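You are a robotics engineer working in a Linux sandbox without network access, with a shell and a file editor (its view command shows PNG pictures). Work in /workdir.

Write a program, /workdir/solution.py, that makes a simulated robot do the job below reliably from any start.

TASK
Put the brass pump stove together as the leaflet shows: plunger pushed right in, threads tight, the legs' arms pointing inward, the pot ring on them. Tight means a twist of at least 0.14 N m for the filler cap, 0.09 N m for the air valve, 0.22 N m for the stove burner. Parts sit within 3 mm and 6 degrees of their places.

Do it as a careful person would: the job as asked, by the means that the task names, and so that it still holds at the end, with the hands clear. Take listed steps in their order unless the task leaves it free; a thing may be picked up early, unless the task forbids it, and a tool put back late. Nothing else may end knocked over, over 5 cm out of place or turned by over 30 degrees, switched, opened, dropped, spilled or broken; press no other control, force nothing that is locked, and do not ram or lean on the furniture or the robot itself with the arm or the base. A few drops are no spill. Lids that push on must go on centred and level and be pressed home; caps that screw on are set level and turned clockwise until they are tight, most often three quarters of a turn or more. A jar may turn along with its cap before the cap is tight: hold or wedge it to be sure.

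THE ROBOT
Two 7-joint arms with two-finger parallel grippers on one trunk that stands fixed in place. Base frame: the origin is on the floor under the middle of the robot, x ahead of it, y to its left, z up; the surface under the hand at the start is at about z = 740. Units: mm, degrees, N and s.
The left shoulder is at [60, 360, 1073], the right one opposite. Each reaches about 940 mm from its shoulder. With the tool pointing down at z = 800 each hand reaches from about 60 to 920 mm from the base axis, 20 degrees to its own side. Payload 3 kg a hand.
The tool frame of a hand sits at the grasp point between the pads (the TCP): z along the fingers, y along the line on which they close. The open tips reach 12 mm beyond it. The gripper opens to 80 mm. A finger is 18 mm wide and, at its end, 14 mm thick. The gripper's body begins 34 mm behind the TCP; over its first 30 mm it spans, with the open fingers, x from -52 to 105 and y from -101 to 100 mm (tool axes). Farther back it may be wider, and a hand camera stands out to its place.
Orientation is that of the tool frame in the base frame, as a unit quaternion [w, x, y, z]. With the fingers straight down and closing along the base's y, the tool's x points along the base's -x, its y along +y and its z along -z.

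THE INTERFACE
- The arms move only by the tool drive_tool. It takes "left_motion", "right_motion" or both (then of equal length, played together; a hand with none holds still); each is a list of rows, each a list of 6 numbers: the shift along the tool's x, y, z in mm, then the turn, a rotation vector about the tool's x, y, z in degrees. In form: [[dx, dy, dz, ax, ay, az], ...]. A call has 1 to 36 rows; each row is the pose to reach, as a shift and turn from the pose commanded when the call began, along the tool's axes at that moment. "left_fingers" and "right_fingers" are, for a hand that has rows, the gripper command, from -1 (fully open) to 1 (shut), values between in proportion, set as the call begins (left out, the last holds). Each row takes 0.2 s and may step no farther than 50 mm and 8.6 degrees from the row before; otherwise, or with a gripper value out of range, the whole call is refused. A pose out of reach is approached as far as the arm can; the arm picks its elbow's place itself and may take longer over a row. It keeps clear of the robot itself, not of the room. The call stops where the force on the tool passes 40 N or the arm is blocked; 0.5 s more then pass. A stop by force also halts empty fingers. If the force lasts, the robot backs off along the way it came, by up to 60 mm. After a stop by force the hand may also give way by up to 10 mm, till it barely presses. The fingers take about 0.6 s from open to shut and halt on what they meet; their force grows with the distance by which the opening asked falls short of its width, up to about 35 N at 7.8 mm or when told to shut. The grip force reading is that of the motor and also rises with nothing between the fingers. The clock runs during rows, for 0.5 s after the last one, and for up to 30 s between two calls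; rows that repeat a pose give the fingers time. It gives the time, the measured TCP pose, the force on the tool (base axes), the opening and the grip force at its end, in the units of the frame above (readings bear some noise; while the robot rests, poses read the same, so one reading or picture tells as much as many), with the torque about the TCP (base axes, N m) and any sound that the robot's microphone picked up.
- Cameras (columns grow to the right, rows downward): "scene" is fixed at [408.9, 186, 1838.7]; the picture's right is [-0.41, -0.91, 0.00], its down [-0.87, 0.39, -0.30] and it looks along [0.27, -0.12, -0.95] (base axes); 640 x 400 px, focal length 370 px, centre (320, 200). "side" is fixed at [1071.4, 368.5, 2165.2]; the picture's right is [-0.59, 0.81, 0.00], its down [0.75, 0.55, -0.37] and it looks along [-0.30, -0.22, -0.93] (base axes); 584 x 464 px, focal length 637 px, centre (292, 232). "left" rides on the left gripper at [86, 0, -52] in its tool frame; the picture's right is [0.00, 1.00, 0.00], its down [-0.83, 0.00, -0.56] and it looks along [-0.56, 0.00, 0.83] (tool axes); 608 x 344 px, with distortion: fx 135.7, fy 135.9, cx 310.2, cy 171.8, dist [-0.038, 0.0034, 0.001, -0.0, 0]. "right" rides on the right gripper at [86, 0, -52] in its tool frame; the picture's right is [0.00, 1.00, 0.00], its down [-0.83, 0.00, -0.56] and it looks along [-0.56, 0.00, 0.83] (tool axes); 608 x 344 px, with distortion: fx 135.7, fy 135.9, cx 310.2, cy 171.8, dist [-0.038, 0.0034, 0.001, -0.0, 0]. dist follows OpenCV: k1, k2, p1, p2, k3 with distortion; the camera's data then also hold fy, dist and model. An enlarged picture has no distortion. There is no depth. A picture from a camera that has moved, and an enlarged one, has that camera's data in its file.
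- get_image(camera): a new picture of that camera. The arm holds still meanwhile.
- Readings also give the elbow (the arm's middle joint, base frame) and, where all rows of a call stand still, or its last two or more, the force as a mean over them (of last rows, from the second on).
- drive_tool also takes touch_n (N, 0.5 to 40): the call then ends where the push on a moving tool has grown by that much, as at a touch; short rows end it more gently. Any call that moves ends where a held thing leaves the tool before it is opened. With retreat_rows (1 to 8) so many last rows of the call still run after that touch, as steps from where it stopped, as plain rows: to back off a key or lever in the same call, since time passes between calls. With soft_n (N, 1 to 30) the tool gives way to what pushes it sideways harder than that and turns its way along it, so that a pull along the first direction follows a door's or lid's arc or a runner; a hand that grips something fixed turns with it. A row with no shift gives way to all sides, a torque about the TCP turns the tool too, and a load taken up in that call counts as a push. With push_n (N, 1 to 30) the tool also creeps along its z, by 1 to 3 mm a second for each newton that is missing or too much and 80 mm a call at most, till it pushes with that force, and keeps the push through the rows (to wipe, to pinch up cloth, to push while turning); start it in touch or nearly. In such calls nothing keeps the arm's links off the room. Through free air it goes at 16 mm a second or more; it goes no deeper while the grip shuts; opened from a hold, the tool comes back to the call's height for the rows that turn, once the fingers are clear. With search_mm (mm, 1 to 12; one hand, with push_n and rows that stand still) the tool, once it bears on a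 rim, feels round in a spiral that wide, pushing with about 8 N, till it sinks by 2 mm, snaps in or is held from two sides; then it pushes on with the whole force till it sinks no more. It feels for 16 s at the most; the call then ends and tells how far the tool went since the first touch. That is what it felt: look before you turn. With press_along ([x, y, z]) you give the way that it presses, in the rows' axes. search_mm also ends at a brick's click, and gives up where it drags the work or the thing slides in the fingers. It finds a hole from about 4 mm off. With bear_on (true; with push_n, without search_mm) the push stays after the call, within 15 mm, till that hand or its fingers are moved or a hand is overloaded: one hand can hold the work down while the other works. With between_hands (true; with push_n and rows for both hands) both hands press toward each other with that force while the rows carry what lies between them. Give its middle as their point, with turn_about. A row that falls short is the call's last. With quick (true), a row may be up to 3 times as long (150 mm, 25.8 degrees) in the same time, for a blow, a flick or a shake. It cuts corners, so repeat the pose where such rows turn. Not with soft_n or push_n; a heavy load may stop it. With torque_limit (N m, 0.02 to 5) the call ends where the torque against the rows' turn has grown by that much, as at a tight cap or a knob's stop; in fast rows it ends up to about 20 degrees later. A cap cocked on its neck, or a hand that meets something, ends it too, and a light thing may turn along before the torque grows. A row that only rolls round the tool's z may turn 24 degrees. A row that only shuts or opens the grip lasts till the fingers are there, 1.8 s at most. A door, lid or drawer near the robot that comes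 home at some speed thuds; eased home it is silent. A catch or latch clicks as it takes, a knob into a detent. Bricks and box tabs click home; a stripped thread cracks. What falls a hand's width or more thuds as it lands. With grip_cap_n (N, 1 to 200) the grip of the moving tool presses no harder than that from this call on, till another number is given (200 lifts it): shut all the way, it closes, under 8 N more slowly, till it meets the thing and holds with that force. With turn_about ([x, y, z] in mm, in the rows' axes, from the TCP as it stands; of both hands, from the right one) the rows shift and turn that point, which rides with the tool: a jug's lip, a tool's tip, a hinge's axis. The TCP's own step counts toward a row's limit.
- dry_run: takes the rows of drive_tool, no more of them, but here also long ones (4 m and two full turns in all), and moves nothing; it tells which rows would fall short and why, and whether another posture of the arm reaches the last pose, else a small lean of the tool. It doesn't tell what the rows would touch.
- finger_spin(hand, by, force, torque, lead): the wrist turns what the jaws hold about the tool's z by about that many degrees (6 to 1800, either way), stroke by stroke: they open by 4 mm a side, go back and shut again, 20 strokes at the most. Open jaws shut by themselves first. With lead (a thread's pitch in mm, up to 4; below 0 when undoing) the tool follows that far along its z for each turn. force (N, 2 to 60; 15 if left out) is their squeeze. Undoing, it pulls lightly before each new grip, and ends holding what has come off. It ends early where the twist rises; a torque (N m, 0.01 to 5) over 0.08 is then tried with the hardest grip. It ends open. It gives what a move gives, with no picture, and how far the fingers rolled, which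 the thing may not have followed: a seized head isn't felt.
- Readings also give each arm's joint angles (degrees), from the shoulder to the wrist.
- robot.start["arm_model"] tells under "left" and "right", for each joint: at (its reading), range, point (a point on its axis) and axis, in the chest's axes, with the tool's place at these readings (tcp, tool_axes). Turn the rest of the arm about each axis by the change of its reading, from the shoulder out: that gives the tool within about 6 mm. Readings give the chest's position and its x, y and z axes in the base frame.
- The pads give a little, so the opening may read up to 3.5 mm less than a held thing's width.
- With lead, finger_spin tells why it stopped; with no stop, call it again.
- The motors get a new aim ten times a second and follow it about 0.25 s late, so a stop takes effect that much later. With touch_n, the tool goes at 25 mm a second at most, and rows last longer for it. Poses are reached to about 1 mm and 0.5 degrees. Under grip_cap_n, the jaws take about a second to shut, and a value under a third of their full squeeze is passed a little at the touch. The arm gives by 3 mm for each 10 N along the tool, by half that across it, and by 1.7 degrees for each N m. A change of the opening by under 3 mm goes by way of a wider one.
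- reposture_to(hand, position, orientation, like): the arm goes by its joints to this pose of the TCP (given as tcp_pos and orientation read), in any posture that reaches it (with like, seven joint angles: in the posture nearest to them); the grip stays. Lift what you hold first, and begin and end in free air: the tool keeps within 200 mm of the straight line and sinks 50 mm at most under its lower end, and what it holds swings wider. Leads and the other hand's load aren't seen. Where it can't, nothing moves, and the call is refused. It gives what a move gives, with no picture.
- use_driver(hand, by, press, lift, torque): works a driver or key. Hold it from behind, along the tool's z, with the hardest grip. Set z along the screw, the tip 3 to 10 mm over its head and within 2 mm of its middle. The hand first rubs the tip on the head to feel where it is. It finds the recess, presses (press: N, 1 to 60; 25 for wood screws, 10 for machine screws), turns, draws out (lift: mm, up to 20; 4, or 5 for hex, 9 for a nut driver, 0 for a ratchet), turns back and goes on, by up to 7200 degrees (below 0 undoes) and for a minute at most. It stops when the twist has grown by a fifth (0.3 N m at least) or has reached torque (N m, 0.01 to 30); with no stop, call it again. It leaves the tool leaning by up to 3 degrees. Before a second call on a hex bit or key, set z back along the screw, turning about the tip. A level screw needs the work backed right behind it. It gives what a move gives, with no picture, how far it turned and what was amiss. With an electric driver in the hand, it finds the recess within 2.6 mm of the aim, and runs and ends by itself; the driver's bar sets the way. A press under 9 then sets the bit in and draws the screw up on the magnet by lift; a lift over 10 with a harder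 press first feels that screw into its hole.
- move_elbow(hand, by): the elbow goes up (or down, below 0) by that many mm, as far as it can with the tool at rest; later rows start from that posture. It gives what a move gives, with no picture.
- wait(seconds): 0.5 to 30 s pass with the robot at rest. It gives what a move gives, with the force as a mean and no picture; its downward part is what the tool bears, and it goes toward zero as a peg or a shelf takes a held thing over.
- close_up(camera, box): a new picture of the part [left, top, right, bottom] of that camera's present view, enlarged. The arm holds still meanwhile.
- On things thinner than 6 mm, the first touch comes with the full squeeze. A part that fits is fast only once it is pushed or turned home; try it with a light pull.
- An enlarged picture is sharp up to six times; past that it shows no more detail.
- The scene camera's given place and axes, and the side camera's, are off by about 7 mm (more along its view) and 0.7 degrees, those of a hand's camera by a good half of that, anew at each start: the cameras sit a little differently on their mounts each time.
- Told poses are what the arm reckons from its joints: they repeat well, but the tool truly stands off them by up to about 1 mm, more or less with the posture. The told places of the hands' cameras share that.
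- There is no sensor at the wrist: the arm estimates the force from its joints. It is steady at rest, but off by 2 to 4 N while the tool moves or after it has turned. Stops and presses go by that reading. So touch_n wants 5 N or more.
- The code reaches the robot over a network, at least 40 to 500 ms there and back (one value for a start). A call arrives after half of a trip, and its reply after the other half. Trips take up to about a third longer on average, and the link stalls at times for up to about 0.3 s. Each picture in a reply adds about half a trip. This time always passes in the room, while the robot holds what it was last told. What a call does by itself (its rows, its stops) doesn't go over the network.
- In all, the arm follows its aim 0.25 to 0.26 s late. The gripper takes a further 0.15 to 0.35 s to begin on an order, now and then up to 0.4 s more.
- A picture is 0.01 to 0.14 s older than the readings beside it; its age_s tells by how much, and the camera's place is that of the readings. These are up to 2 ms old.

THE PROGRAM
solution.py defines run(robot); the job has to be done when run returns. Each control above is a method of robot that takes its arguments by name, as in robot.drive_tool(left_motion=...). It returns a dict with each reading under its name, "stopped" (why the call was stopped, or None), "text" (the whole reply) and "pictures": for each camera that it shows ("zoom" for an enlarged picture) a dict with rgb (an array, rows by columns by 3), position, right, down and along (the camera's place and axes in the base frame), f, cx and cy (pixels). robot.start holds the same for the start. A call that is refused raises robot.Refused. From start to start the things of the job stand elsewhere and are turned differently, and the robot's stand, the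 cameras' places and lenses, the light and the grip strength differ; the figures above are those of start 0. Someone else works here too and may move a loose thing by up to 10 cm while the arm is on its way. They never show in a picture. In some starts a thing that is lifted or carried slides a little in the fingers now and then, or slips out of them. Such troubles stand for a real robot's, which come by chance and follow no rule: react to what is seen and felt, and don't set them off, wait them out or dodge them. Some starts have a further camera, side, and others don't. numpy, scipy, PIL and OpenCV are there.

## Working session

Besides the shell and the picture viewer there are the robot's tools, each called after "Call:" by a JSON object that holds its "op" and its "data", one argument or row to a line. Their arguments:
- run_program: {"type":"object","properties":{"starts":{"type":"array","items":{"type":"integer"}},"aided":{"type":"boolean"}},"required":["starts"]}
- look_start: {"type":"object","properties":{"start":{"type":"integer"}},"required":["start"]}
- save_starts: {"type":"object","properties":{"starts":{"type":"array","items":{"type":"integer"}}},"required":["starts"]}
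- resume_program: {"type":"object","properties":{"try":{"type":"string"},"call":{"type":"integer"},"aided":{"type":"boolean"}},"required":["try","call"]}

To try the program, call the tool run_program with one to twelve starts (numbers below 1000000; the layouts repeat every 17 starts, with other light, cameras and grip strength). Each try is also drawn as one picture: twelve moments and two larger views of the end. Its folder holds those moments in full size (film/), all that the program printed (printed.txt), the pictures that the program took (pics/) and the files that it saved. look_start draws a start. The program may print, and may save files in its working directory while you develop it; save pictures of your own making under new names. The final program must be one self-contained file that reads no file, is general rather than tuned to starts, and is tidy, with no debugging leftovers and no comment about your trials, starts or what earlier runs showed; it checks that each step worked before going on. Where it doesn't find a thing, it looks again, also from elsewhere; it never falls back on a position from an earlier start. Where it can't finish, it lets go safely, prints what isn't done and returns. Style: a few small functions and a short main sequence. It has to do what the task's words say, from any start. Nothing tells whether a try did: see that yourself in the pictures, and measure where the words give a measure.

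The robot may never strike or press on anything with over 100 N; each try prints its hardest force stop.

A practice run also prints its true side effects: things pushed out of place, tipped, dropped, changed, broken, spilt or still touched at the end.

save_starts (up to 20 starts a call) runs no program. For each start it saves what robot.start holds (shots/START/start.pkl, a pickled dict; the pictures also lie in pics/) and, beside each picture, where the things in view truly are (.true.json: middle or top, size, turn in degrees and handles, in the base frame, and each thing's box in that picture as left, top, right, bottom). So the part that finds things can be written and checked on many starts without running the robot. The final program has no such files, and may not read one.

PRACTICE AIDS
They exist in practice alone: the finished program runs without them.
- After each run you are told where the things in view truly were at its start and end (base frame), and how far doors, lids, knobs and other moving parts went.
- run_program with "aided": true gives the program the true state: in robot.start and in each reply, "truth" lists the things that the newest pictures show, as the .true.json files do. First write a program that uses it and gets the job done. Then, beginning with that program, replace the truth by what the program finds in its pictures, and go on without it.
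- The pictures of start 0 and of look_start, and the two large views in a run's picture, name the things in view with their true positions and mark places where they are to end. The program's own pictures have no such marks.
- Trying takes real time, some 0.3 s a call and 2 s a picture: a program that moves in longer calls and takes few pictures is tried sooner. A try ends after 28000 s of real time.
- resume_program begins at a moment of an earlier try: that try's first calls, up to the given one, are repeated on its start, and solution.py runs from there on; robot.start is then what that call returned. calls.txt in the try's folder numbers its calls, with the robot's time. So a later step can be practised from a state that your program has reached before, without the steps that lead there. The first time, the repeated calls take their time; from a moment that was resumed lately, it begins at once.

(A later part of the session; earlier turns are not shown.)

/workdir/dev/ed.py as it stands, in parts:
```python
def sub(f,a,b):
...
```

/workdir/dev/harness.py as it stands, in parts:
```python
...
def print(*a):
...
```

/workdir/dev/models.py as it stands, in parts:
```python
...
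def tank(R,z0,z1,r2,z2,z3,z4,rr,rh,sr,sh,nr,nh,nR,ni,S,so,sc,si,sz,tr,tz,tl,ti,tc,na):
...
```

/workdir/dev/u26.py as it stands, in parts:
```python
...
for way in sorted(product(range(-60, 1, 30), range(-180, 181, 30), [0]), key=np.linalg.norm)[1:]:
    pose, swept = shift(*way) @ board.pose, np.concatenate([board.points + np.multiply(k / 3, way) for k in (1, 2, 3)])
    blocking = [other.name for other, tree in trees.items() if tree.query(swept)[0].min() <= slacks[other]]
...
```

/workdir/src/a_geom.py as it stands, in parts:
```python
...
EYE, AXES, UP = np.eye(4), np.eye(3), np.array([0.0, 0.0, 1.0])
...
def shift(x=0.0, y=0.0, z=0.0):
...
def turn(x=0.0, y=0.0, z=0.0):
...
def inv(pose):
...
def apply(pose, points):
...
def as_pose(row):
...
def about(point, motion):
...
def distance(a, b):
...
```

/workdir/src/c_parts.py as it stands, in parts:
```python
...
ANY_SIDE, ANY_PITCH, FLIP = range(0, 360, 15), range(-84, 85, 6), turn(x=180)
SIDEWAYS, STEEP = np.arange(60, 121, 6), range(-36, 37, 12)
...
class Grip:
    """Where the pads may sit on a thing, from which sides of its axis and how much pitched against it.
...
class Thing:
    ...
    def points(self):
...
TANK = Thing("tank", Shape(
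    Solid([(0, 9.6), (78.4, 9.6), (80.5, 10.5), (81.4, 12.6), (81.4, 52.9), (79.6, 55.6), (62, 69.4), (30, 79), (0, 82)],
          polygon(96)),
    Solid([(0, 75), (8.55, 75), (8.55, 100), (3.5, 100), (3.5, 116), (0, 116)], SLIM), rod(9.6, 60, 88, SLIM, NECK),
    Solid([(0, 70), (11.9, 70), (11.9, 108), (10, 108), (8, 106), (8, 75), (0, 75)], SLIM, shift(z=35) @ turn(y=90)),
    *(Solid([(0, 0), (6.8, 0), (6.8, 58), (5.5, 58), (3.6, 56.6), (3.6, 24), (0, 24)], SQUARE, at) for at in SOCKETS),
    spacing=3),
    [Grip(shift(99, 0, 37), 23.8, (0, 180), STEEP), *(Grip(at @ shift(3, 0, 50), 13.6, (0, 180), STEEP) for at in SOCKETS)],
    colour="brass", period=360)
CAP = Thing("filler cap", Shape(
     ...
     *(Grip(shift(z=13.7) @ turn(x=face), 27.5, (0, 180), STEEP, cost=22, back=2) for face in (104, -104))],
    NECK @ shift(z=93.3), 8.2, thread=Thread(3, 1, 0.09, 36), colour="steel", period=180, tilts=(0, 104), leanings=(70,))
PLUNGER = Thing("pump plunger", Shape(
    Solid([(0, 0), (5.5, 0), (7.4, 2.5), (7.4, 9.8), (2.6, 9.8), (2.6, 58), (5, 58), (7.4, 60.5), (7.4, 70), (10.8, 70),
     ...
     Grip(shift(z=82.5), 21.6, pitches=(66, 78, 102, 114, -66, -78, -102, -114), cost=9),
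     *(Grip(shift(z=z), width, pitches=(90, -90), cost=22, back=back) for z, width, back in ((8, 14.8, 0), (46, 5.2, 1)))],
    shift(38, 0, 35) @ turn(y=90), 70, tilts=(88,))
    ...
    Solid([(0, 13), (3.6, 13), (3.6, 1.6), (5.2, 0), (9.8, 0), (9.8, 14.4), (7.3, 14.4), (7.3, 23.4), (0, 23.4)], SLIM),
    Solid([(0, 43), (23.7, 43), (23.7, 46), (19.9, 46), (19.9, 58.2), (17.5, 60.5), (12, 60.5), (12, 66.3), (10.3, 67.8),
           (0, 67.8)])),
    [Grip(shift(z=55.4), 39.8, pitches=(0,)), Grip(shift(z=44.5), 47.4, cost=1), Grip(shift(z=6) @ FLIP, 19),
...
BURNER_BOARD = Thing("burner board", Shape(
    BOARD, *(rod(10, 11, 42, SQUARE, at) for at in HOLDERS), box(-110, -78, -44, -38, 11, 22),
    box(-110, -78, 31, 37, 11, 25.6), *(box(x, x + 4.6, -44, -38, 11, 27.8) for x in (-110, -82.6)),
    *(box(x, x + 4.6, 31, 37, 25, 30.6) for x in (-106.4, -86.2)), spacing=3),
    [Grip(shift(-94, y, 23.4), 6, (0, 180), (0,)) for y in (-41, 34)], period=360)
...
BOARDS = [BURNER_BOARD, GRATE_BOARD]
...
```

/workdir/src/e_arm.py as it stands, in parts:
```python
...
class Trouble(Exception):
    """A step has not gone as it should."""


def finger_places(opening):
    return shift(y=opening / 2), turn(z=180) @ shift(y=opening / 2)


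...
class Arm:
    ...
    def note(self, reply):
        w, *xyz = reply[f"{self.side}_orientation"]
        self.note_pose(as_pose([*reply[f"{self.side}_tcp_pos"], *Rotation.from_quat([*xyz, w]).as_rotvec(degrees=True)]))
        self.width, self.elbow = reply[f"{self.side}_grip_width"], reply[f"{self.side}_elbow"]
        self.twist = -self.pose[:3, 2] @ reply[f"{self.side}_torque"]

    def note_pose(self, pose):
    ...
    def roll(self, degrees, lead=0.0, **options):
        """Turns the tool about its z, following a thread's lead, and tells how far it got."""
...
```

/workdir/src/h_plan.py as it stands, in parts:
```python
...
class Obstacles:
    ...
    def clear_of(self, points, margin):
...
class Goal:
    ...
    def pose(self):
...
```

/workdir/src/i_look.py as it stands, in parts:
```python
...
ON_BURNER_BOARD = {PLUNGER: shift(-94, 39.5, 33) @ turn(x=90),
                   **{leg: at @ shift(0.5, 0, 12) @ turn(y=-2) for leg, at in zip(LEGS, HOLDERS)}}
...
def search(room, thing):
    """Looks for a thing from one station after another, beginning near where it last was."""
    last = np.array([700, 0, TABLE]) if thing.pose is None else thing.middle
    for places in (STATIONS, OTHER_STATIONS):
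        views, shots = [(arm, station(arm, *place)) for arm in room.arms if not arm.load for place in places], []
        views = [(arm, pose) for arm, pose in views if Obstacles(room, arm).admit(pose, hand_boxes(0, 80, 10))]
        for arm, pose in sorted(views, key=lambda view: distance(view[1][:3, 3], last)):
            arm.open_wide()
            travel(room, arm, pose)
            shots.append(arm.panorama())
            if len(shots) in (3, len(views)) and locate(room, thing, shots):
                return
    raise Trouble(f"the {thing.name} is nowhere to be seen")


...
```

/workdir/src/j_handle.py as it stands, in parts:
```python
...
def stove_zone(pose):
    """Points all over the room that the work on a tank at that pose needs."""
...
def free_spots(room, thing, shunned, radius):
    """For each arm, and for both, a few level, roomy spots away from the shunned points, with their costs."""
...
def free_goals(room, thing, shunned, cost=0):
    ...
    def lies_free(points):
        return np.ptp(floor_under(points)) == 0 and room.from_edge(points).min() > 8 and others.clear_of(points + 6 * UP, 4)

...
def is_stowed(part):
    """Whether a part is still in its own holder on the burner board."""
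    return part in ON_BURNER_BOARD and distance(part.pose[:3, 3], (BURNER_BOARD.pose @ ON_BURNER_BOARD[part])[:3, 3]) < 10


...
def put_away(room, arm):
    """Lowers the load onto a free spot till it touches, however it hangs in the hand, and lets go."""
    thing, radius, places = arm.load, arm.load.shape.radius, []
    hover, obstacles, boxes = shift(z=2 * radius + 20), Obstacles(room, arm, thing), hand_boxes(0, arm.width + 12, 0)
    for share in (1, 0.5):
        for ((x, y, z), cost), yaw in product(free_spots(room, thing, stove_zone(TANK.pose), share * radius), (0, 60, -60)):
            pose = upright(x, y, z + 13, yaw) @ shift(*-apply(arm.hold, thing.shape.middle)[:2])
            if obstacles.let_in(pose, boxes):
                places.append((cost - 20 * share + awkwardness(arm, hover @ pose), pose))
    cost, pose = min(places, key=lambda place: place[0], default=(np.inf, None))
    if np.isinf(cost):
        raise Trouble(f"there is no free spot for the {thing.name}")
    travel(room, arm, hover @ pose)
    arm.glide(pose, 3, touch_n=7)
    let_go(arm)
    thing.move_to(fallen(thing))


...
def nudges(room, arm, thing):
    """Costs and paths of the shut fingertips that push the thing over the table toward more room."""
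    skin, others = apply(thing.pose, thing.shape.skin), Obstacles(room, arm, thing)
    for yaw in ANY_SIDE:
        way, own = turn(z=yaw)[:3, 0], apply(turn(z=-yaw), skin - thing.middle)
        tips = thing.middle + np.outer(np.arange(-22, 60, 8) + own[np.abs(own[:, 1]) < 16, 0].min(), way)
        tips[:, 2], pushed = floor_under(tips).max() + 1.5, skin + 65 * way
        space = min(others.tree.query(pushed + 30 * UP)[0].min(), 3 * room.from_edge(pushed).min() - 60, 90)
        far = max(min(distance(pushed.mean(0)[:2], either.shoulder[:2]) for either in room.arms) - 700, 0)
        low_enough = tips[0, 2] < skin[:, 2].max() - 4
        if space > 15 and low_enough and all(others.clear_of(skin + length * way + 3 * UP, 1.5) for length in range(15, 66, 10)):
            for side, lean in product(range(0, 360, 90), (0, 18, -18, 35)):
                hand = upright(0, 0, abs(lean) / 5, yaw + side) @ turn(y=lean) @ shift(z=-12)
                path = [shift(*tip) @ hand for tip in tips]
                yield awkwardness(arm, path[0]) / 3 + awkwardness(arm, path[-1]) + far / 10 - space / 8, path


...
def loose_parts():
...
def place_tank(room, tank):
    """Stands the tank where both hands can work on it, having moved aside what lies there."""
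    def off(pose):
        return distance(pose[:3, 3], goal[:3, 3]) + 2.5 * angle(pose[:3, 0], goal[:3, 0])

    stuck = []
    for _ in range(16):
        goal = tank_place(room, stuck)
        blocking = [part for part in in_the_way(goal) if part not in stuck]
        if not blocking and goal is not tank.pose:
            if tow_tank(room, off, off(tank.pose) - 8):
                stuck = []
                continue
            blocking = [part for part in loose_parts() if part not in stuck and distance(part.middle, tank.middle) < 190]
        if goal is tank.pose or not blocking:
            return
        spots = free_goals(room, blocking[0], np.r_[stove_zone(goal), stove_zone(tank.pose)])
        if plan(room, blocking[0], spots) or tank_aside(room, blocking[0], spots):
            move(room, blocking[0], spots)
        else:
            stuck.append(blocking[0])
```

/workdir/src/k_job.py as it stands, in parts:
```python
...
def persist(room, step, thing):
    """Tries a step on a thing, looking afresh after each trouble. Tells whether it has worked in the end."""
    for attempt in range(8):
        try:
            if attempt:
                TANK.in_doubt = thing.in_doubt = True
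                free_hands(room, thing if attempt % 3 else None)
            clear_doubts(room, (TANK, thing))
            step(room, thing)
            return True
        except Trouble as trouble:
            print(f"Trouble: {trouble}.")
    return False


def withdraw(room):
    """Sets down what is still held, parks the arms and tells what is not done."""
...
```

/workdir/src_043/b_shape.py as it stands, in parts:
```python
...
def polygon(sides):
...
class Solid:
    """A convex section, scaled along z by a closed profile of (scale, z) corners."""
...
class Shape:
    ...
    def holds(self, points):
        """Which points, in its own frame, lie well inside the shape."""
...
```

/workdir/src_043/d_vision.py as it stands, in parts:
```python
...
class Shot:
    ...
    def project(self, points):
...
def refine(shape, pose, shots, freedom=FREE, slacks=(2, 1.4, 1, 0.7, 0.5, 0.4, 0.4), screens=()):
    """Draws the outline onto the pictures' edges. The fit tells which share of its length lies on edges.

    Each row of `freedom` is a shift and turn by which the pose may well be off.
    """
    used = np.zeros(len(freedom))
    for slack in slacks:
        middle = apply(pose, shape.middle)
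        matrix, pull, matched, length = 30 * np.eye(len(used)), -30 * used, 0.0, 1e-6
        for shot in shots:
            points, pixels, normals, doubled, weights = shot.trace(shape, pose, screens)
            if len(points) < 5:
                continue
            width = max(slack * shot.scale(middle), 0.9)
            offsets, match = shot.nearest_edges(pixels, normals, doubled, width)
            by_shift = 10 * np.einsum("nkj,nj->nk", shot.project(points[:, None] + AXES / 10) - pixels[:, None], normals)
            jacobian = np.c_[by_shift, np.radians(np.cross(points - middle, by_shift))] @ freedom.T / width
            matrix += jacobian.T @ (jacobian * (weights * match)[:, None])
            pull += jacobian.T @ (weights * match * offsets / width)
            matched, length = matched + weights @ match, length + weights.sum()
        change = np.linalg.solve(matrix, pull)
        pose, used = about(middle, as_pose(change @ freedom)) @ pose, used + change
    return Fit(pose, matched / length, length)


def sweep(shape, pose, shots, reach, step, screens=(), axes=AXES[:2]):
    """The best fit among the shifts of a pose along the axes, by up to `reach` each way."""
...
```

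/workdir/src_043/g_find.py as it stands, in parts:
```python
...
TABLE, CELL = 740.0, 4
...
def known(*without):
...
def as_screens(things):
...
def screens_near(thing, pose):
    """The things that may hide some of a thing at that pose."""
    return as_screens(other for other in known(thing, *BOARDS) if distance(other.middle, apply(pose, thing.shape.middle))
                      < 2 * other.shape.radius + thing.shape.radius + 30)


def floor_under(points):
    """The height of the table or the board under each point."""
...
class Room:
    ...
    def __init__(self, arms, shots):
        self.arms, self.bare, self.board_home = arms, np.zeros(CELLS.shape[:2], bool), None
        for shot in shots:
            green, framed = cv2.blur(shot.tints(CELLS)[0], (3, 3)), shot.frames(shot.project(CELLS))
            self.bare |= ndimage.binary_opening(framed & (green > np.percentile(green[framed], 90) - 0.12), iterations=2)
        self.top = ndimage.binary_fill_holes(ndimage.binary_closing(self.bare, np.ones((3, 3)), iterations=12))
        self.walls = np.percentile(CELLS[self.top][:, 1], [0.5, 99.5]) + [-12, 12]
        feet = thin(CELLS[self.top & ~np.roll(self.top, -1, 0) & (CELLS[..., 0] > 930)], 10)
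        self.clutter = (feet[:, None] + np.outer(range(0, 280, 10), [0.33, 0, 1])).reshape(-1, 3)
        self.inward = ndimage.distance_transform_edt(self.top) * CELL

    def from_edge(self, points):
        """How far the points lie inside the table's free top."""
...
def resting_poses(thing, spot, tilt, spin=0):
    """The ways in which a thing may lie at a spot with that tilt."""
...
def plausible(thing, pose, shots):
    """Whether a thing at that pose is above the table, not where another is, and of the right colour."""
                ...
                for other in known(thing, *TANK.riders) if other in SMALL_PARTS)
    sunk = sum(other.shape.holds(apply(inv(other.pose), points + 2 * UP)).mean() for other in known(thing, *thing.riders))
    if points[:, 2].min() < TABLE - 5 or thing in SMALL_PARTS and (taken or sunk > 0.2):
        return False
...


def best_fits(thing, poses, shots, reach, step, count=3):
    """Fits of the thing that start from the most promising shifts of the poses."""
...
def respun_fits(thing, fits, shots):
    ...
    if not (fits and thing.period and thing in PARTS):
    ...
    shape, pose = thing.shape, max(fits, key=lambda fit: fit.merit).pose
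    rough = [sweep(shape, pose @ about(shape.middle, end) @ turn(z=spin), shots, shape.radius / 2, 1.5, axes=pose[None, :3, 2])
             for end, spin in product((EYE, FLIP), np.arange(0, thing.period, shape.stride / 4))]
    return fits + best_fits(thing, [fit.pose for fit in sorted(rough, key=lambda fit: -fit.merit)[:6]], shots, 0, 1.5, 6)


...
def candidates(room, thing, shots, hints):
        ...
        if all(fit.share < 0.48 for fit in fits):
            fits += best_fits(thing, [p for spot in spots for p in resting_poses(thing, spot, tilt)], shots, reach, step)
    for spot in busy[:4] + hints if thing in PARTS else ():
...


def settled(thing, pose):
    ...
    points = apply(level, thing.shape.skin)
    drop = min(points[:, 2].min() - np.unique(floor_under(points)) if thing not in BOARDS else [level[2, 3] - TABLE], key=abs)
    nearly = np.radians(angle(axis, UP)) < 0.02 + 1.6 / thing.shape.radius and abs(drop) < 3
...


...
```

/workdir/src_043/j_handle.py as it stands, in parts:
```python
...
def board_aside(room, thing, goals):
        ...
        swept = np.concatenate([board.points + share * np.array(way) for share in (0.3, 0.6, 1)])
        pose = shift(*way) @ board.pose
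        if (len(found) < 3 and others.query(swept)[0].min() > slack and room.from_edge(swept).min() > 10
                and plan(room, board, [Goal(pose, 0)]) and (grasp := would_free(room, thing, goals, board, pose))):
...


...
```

```bash
cd /workdir; cp -r src src_046; sed -n 128,142p src/d_vision.py; cd dev; python - <<'EOF'
from ed import *
sub('c','''    Solid([(0, 9.6), (78.4, 9.6), (80.5, 10.5), (81.4, 12.6), (81.4, 52.9), (79.6, 55.6), (62, 69.4), (30, 79), (0, 82)],
          polygon(96)),''','''    Solid([(0, 9.6), (78.4, 9.6), (80.5, 10.5), (81.4, 12.6), (81.4, 52.9), (79.6, 55.6), (62, 69.4), (30, 79),
           (0, 82)], polygon(96)),''')
sub('c','''(0, 180), STEEP), *(Grip(at @ shift(3, 0, 50)''','''(0, 180), STEEP),
     *(Grip(at @ shift(3, 0, 50)''')
sub('c','''colour="steel", period=180, tilts=(0, 104), leanings=(70,))''','''colour="steel", period=180,
    tilts=(0, 104), leanings=(70,))''')
sub('c','''     *(Grip(shift(z=z), width, pitches=(90, -90), cost=22, back=back) for z, width, back in ((8, 14.8, 0), (46, 5.2, 1)))],''',
'''     Grip(shift(z=8), 14.8, pitches=(90, -90), cost=22), Grip(shift(z=46), 5.2, pitches=(90, -90), cost=22, back=1)],''')
sub('c','''(12, 66.3), (10.3, 67.8),
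           (0, 67.8)])),''','''(12, 66.3),
           (10.3, 67.8), (0, 67.8)])),''')
sub('d','''            by_shift = 10 * np.einsum("nkj,nj->nk", shot.project(points[:, None] + AXES / 10) - pixels[:, None], normals)''',
'''            moves = 10 * (shot.project(points[:, None] + AXES / 10) - pixels[:, None])
            by_shift = np.einsum("nkj,nj->nk", moves, normals)''')
sub('e','''        w, *xyz = reply[f"{self.side}_orientation"]
        self.note_pose(as_pose([*reply[f"{self.side}_tcp_pos"], *Rotation.from_quat([*xyz, w]).as_rotvec(degrees=True)]))''',
'''        axes = Rotation.from_quat(np.roll(reply[f"{self.side}_orientation"], -1))
        self.note_pose(as_pose([*reply[f"{self.side}_tcp_pos"], *axes.as_rotvec(degrees=True)]))''')
sub('e','''    """A step has not gone as it should."""
''','''    """A step has not gone as it should."""


class Lost(Trouble):
    """A search of the whole table has not found a thing."""
''')
sub('i','raise Trouble(f"the {thing.name} is nowhere','raise Lost(f"the {thing.name} is nowhere')
sub('k','''    for attempt in range(8):
        try:''','''    searches = 0
    for attempt in range(8):
        try:''')
sub('k','''            print(f"Trouble: {trouble}.")
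''','''            print(f"Trouble: {trouble}.")
            searches += isinstance(trouble, Lost)
        if searches == 2:
            break
''')
sub('g','''    return as_screens(other for other in known(thing, *BOARDS) if distance(other.middle, apply(pose, thing.shape.middle))
                      < 2 * other.shape.radius + thing.shape.radius + 30)''',
'''    middle, reach = apply(pose, thing.shape.middle), thing.shape.radius + 30
    return as_screens(other for other in known(thing, *BOARDS)
                      if distance(other.middle, middle) < 2 * other.shape.radius + reach)''')
sub('g','''            self.bare |= ndimage.binary_opening(framed & (green > np.percentile(green[framed], 90) - 0.12), iterations=2)''',
'''            greenest = framed & (green > np.percentile(green[framed], 90) - 0.12)
            self.bare |= ndimage.binary_opening(greenest, iterations=2)''')
sub('g','''    sunk = sum(other.shape.holds(apply(inv(other.pose), points + 2 * UP)).mean() for other in known(thing, *thing.riders))''',
'''    sunk = sum(other.shape.holds(apply(inv(other.pose), points + 2 * UP)).mean()
               for other in known(thing, *thing.riders))''')
sub('g','''    rough = [sweep(shape, pose @ about(shape.middle, end) @ turn(z=spin), shots, shape.radius / 2, 1.5, axes=pose[None, :3, 2])
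             for end, spin in product((EYE, FLIP), np.arange(0, thing.period, shape.stride / 4))]
    return fits + best_fits(thing, [fit.pose for fit in sorted(rough, key=lambda fit: -fit.merit)[:6]], shots, 0, 1.5, 6)''',
'''    spun = (pose @ about(shape.middle, end) @ turn(z=spin)
            for end, spin in product((EYE, FLIP), np.arange(0, thing.period, shape.stride / 4)))
    rough = (sweep(shape, start, shots, shape.radius / 2, 1.5, axes=pose[None, :3, 2]) for start in spun)
    starts = [fit.pose for fit in sorted(rough, key=lambda fit: -fit.merit)[:6]]
    return fits + best_fits(thing, starts, shots, 0, 1.5, 6)''')
sub('g','''            fits += best_fits(thing, [p for spot in spots for p in resting_poses(thing, spot, tilt)], shots, reach, step)''',
'''            poses = [pose for spot in spots for pose in resting_poses(thing, spot, tilt)]
            fits += best_fits(thing, poses, shots, reach, step)''')
sub('g','''    drop = min(points[:, 2].min() - np.unique(floor_under(points)) if thing not in BOARDS else [level[2, 3] - TABLE], key=abs)''',
'''    gaps = [level[2, 3] - TABLE] if thing in BOARDS else points[:, 2].min() - np.unique(floor_under(points))
    drop = min(gaps, key=abs)''')
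sub('j','''        return np.ptp(floor_under(points)) == 0 and room.from_edge(points).min() > 8 and others.clear_of(points + 6 * UP, 4)''',
'''        level = np.ptp(floor_under(points)) == 0
        return level and room.from_edge(points).min() > 8 and others.clear_of(points + 6 * UP, 4)''')
sub('j','''    return part in ON_BURNER_BOARD and distance(part.pose[:3, 3], (BURNER_BOARD.pose @ ON_BURNER_BOARD[part])[:3, 3]) < 10''',
'''    return (part in ON_BURNER_BOARD
            and distance(part.pose[:3, 3], (BURNER_BOARD.pose @ ON_BURNER_BOARD[part])[:3, 3]) < 10)''')
sub('j','''        for ((x, y, z), cost), yaw in product(free_spots(room, thing, stove_zone(TANK.pose), share * radius), (0, 60, -60)):''',
'''        spots = free_spots(room, thing, stove_zone(TANK.pose), share * radius)
        for ((x, y, z), cost), yaw in product(spots, (0, 60, -60)):''')
sub('j','''        pose, swept = shift(*way) @ board.pose, np.concatenate([board.points + np.multiply(k / 3, way) for k in (1, 2, 3)])''',
'''        pose = shift(*way) @ board.pose
        swept = np.concatenate([board.points + np.multiply(k / 3, way) for k in (1, 2, 3)])''')
sub('j','''        low_enough = tips[0, 2] < skin[:, 2].max() - 4
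        if space > 15 and low_enough and all(others.clear_of(skin + length * way + 3 * UP, 1.5) for length in range(15, 66, 10)):''',
'''        if (space > 15 and tips[0, 2] < skin[:, 2].max() - 4
                and all(others.clear_of(skin + length * way + 3 * UP, 1.5) for length in range(15, 66, 10))):''')
sub('j','''            blocking = [part for part in loose_parts() if part not in stuck and distance(part.middle, tank.middle) < 190]''',
'''            blocking = [part for part in loose_parts()
                        if part not in stuck and distance(part.middle, tank.middle) < 190]''')
EOF
cd ..; awk 'length>120{print FILENAME": "FNR": "$0}' src/*.py; head -30 src/a_geom.py; cat dev/build.py; cat dev/harness.py
```

```text
        middle = apply(pose, shape.middle)
        matrix, pull, matched, length = 30 * np.eye(len(used)), -30 * used, 0.0, 1e-6
        for shot in shots:
            points, pixels, normals, doubled, weights = shot.trace(shape, pose, screens)
            if len(points) < 5:
                continue
            width = max(slack * shot.scale(middle), 0.9)
            offsets, match = shot.nearest_edges(pixels, normals, doubled, width)
            by_shift = 10 * np.einsum("nkj,nj->nk", shot.project(points[:, None] + AXES / 10) - pixels[:, None], normals)
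            jacobian = np.c_[by_shift, np.radians(np.cross(points - middle, by_shift))] @ freedom.T / width
            matrix += jacobian.T @ (jacobian * (weights * match)[:, None])
            pull += jacobian.T @ (weights * match * offsets / width)
            matched, length = matched + weights @ match, length + weights.sum()
        change = np.linalg.solve(matrix, pull)
        pose, used = about(middle, as_pose(change @ freedom)) @ pose, used + change
"""Puts the brass pump stove together in the leaflet's order.

Things are found by fitting the outlines of their shapes to the edges in the pictures.
Poses are 4 x 4 matrices in the base frame; units are mm, degrees, N and N m.
"""
from contextlib import suppress
from copy import copy
from dataclasses import dataclass, replace
from functools import cached_property
from itertools import combinations, product, takewhile

import cv2
import numpy as np
from scipy import ndimage
from scipy.linalg import block_diag
from scipy.optimize import least_squares
from scipy.signal import find_peaks
from scipy.spatial import cKDTree
from scipy.spatial.transform import Rotation

# ---------------------------------------------------------------- geometry

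EYE, AXES, UP = np.eye(4), np.eye(3), np.array([0.0, 0.0, 1.0])


def unit(v):
    return v / (np.linalg.norm(v, axis=-1, keepdims=True) + 1e-12)


def shift(x=0.0, y=0.0, z=0.0):
# build.py [final] | [stop=NAME] [resume=RUN:CALL] [limit=SIMSECS] [maxt=TROUBLES] [drop=NAME,NAME] [exp=FILE with experiment(room)]
import sys,glob
o=dict(a.split('=') for a in sys.argv[1:] if '=' in a)
s=''.join(open(f).read() for f in sorted(glob.glob('/workdir/src/*.py'))).rstrip('\n')+'\n'
if 'final' not in sys.argv:
    r=o.get('resume');s+='\nSTOP=%r\nRESUME=%r\n'%(o.get('stop'),r and (r.split(':')[0],int(r.split(':')[1])))+'LIMIT=%s\nMAXT=%s\nDROP=%r\n'%(o.get('limit',2000),o.get('maxt',6),o.get('drop','').split(','))+open('/workdir/dev/harness.py').read()+(open(o['exp']).read() if 'exp' in o else '')
compile(s,'s','exec');open('/workdir/solution.py','w').write(s)


# ======== dev harness
import pickle, time, sys, traceback, builtins
np.set_printoptions(suppress=True, linewidth=200, precision=1)
cv2.setNumThreads(1)
ALL = (*BOARDS, TANK, *PARTS)
TN = dict(zip(ALL, ['burner board', 'grate board', 'brass stove tank', 'filler cap', 'air valve', 'pump plunger', 'spirit dish', 'stove burner', 'flame ring', 'flame spreader'] + 3 * ['stove leg'] + ['pot ring']))
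G = globals(); TROUBLES = []; DROP0 = list(DROP)
class Proxy:
    def __init__(s, robot, n):
        s.r, s.start, s.Refused, s.n, s.truth, s.last = robot, robot.start, robot.Refused, n, [], robot.start
    def __getattr__(s, name):
        def call(**k):
            s.n += 1
            if s.last.get('time_s', 0) - s.start.get('time_s', 0) > LIMIT or len(TROUBLES) > MAXT: raise SystemExit
            r = getattr(s.r, name)(**k)
            if name == 'close_up': s.truth = r.get('truth') or []
            else:
                s.last = r
                builtins.print(s.n, name, *[np.round(r[h + x]).astype(int) for h in ('left', 'right') for x in ('_tcp_pos', '_joint angles', '_elbow')], file=open('trace.txt', 'a'))
                if r.get('stopped'): log('   stop', r['stopped'][:75])
                if 'search_mm' in k: log('   search', [l[:90] for l in r['text'].split('\n') if 'first touch' in l])
                for l in r['text'].split('\n'):
                    if any(w in l for w in ('sound', 'thud', 'click', 'crack', 'heard')): log('   SOUND', l[:100])
            return r
        return call
def log(*a):
    with open('log.txt', 'a') as f: builtins.print('#%d %ds' % (P.n, P.last.get('time_s', 0)), *a, file=f)
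def print(*a):
    log('!!', *a); builtins.print(*a); TROUBLES.append(a)
def err(th):
    ts = [t for t in P.truth if t['name'] == TN[th]]
    if not ts or th.pose is None: return ''
    c = apply(th.pose, (th.shape.low + th.shape.high) / 2)
    t = min(ts, key=lambda t: distance(c, t['centre']))
    yaw = ' yaw%.1f' % ((heading(th.pose[:3, 0]) - t['yaw'] + th.period / 2) % th.period - th.period / 2) if th.period and th not in BOARDS else ''
    return 'ERR%s tilt %.0f/%d%s' % (c - t['centre'], angle(th.pose[:3, 2], UP), t['tilt'], yaw)
def overlay(shot, th, pose):
    im = (255 * (shot.rgb / 255) ** .7).astype('u1')
    pts, px, n, d, w = shot.trace(th.shape, pose, screens_near(th, pose))
    if len(px):
        _, m = shot.nearest_edges(px, n, d, max(.9, .4 * shot.scale(apply(pose, th.shape.middle))))
        for (x, y), q in zip(px.round().astype(int), m): im[y, x] = (0, 255, 0) if q > .4 else (255, 0, 255)
    return im[..., ::-1]
def keep(tag, th, shots, before, **more):
    cv2.imwrite('v%04d.jpg' % P.n, np.vstack([overlay(s, th, th.pose) for s in shots]), [1, 90])
    pickle.dump(dict(tag=tag, name=th.name, before=before, after=th.pose, poses=[t.pose for t in ALL], truth=P.truth, **more,
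                     shots=[(cv2.imencode('.png', s.rgb)[1], s.focal, s.centre, s.pose, [(sh is PALM, p) for sh, p in s.screens]) for s in shots]), open('s%04d.pkl' % P.n, 'wb'))
def hook(name, owner=None):
    def deco(g):
        f = getattr(owner, name) if owner else G[name]
        h = lambda *a, **k: g(f, *a, **k)
        setattr(owner, name, h) if owner else G.__setitem__(name, h)
    return deco
FITS, SHOTS = [], []
@hook('refine')
def _(f, *a, **k):
    r = f(*a, **k); FITS.append(r.share); return r
@hook('shoot', Arm)
def _(f, *a, **k):
    r = f(*a, **k); SHOTS[:] = SHOTS[-1:] + [r]; return r
@hook('track')
def _(f, th, shot, *a):
    before, who = th.pose, sys._getframe(2).f_code.co_name; FITS.clear()
    try: return f(th, shot, *a)
    finally:
        log('  ', who, th.name, 'sh', '/'.join('%.2f' % x for x in FITS), 'd', th.middle - apply(before, th.shape.middle), as_row(th.pose @ inv(before))[3:], err(th)); keep(who, th, [shot], before, args=a)
@hook('inspect')
def _(f, room, th):
    before = th.pose; FITS.clear(); r = f(room, th)
    log('  inspect', th.name, r, 'sh', '/'.join('%.2f' % x for x in sorted(FITS)[::-1][:3]), th.middle, 'tilt%.0f yaw%.0f' % (angle(th.pose[:3, 2], UP), heading(th.pose[:3, 0])), 'd%.0f' % distance(th.middle, apply(before, th.shape.middle)), err(th)); keep('inspect', th, SHOTS, before); return r
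@hook('take')
def _(f, room, th, g):
    log(' take', th.name, g.arm.side, lean_and_yaw(th.pose @ g.at), 'at', g.at[:3, 3], 'open%.0f cost%.1f' % (g.opening, g.cost)); f(room, th, g)
@hook('set_fingers', Arm)
def _(f, arm, opening, *a):
    f(arm, opening, *a)
    if not opening and sys._getframe(2).f_code.co_name == 'take': log('   width', arm.width)
@hook('route')
def _(f, room, a, goal, step):
    R = f(room, a, goal, step); th = a.load
    if th and th.name in DROP:
        DROP.remove(th.name); k = np.random.default_rng().integers(0, max(1, min(len(R) - 3, 26)))
        a.follow(R[:k]); a.load = None; a.follow(R[k:k + 4], **{a.side + '_fingers': 1 - (a.width + 8) / 40})
        log('   DROP', th.name, k, len(R), a.pose[:3, 3]); a.set_fingers(0); a.load = th; a.glide(a.pose)
    return R
@hook('lower')
def _(f, arm, *a, **k):
    r = f(arm, *a, **k); log('   lower short %.1f' % r, lean_and_yaw(arm.pose), 'F', P.last[arm.side + '_ft_force']); return r
@hook('check_seat')
def _(f, room, th):
    r = f(room, th); log('   seat', np.array(r)); return r
@hook('stroke')
def _(f, arm, th, *a):
    r = f(arm, th, *a)
    log('   %s%.0f' % ('T' if r[1] else 't', 100 * (G['TW'] - arm.twist)))
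    return r
@hook('roll', Arm)
def _(f, arm, *a, **k):
    r = f(arm, *a, **k); G['TW'] = arm.twist; return r
@hook('persist')
def _(f, room, step, th):
    if th in TANK.riders: return True
    if step is not restore_board: log('STEP', step.__name__, th.name, 'cpu%d real%d' % (time.process_time(), time.time() - T0)); save(room)
    if STOP == th.name and step is fit_part: raise SystemExit
    return f(room, step, th) or bool(log('GAVE UP', th.name)) or DROP0 != ['']
def save(room):
    idx = lambda t: ALL.index(t) if t else None
    pickle.dump(dict(things=[(t.pose, [idx(r) for r in t.riders], t.in_doubt) for t in ALL], room={k: v for k, v in room.__dict__.items() if k != 'arms'},
                     arms=[dict({k: v for k, v in a.__dict__.items() if k not in ('robot', 'other')}, load=idx(a.load)) for a in room.arms]), open('ck%d.pkl' % P.n, 'wb'))
def restore(path):
    d = pickle.load(open(path, 'rb')); room = Room.__new__(Room); room.__dict__ = d['room']; room.arms = [Arm.__new__(Arm), Arm.__new__(Arm)]
    for t, (p, r, q) in zip(ALL, d['things']): t.pose, t.riders, t.in_doubt = p, tuple(ALL[i] for i in r), q
    for a, o, s in zip(room.arms, room.arms[::-1], d['arms']):
        a.__dict__ = dict({"told_mount": MOUNT, **s}, robot=P, other=o, load=None if s['load'] is None else ALL[s['load']])
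    for t in TANK.riders:
        if t.thread: t.thread.felt_tight = True
    for a in room.arms: a.note(P.start); a.home = upright(570, 350 * a.sign, 1120)
    return room
def restore_at(run, n):
    import glob, re
    last = lambda t: max((k, f) for f in glob.glob('/workdir/runs/%s/%s[0-9]*.pkl' % (run, t)) if (k := int(re.findall(r'\d+', f)[-1])) <= n)
    (k, f), (j, g) = last('ck'), last('s'); room = restore(f)
    if j > k:
        for t, p in zip(ALL, pickle.load(open(g, 'rb'))['poses']): t.pose = p
    return room
@hook('run')
def _(f, robot):
    global P, T0
    T0 = time.time(); P = Proxy(robot, RESUME[1] if RESUME else 0)
    try:
        if RESUME:
            room = restore_at(*RESUME); G['survey'] = lambda r: (room, []); G['find_all'] = lambda *a: None
        G['experiment'](room if RESUME else None) if 'experiment' in G else f(P)
    except SystemExit: pass
    except Exception: print("CRASH", repr(sys.exc_info()[1]), [(x.name, x.lineno) for x in traceback.extract_tb(sys.exc_info()[2]) if x.name not in ("_", "<lambda>")][-5:])
    log('END cpu%d real%d' % (time.process_time(), time.time() - T0))
@hook('nudge')
def _(f, room, th):
    log(' nudge', th.name, th.middle); r = f(room, th); log(' nudged', r); return r
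@hook('put_away')
def _(f, room, arm):
    log(' put_away', arm.load.name); return f(room, arm)
```

```bash
cd /workdir; cd dev; OMP_NUM_THREADS=1 python t6.py 0 | tail -3; cd ..; python dev/build.py
```

```text
0 cpu72 sim868 burn:R>(672,-468,-45) dish:L>(656,156,0) tank:R^11 tank:R tank:R^12 tank:R^11 valv:L^11>^11(752,156,90) tank:L cap:L^23>^5 valv:L plun:R dish:L burn:R ring:R spre:R 1:R^7>^5 2:R^7>^5 3:R^7>^6 pot:L>
```

```bash
cd /workdir; ls runs | tail -15; grep -c "dev harness" solution.py; grep -c track_foot solution.py
```

```text
044_start110
044_start111
046_start112
046_start113
046_start114
046_start115
046_start116
046_start117
046_start118
046_start119
046_start120
046_start121
046_start122
046_start123
gt.pkl
1
2
```

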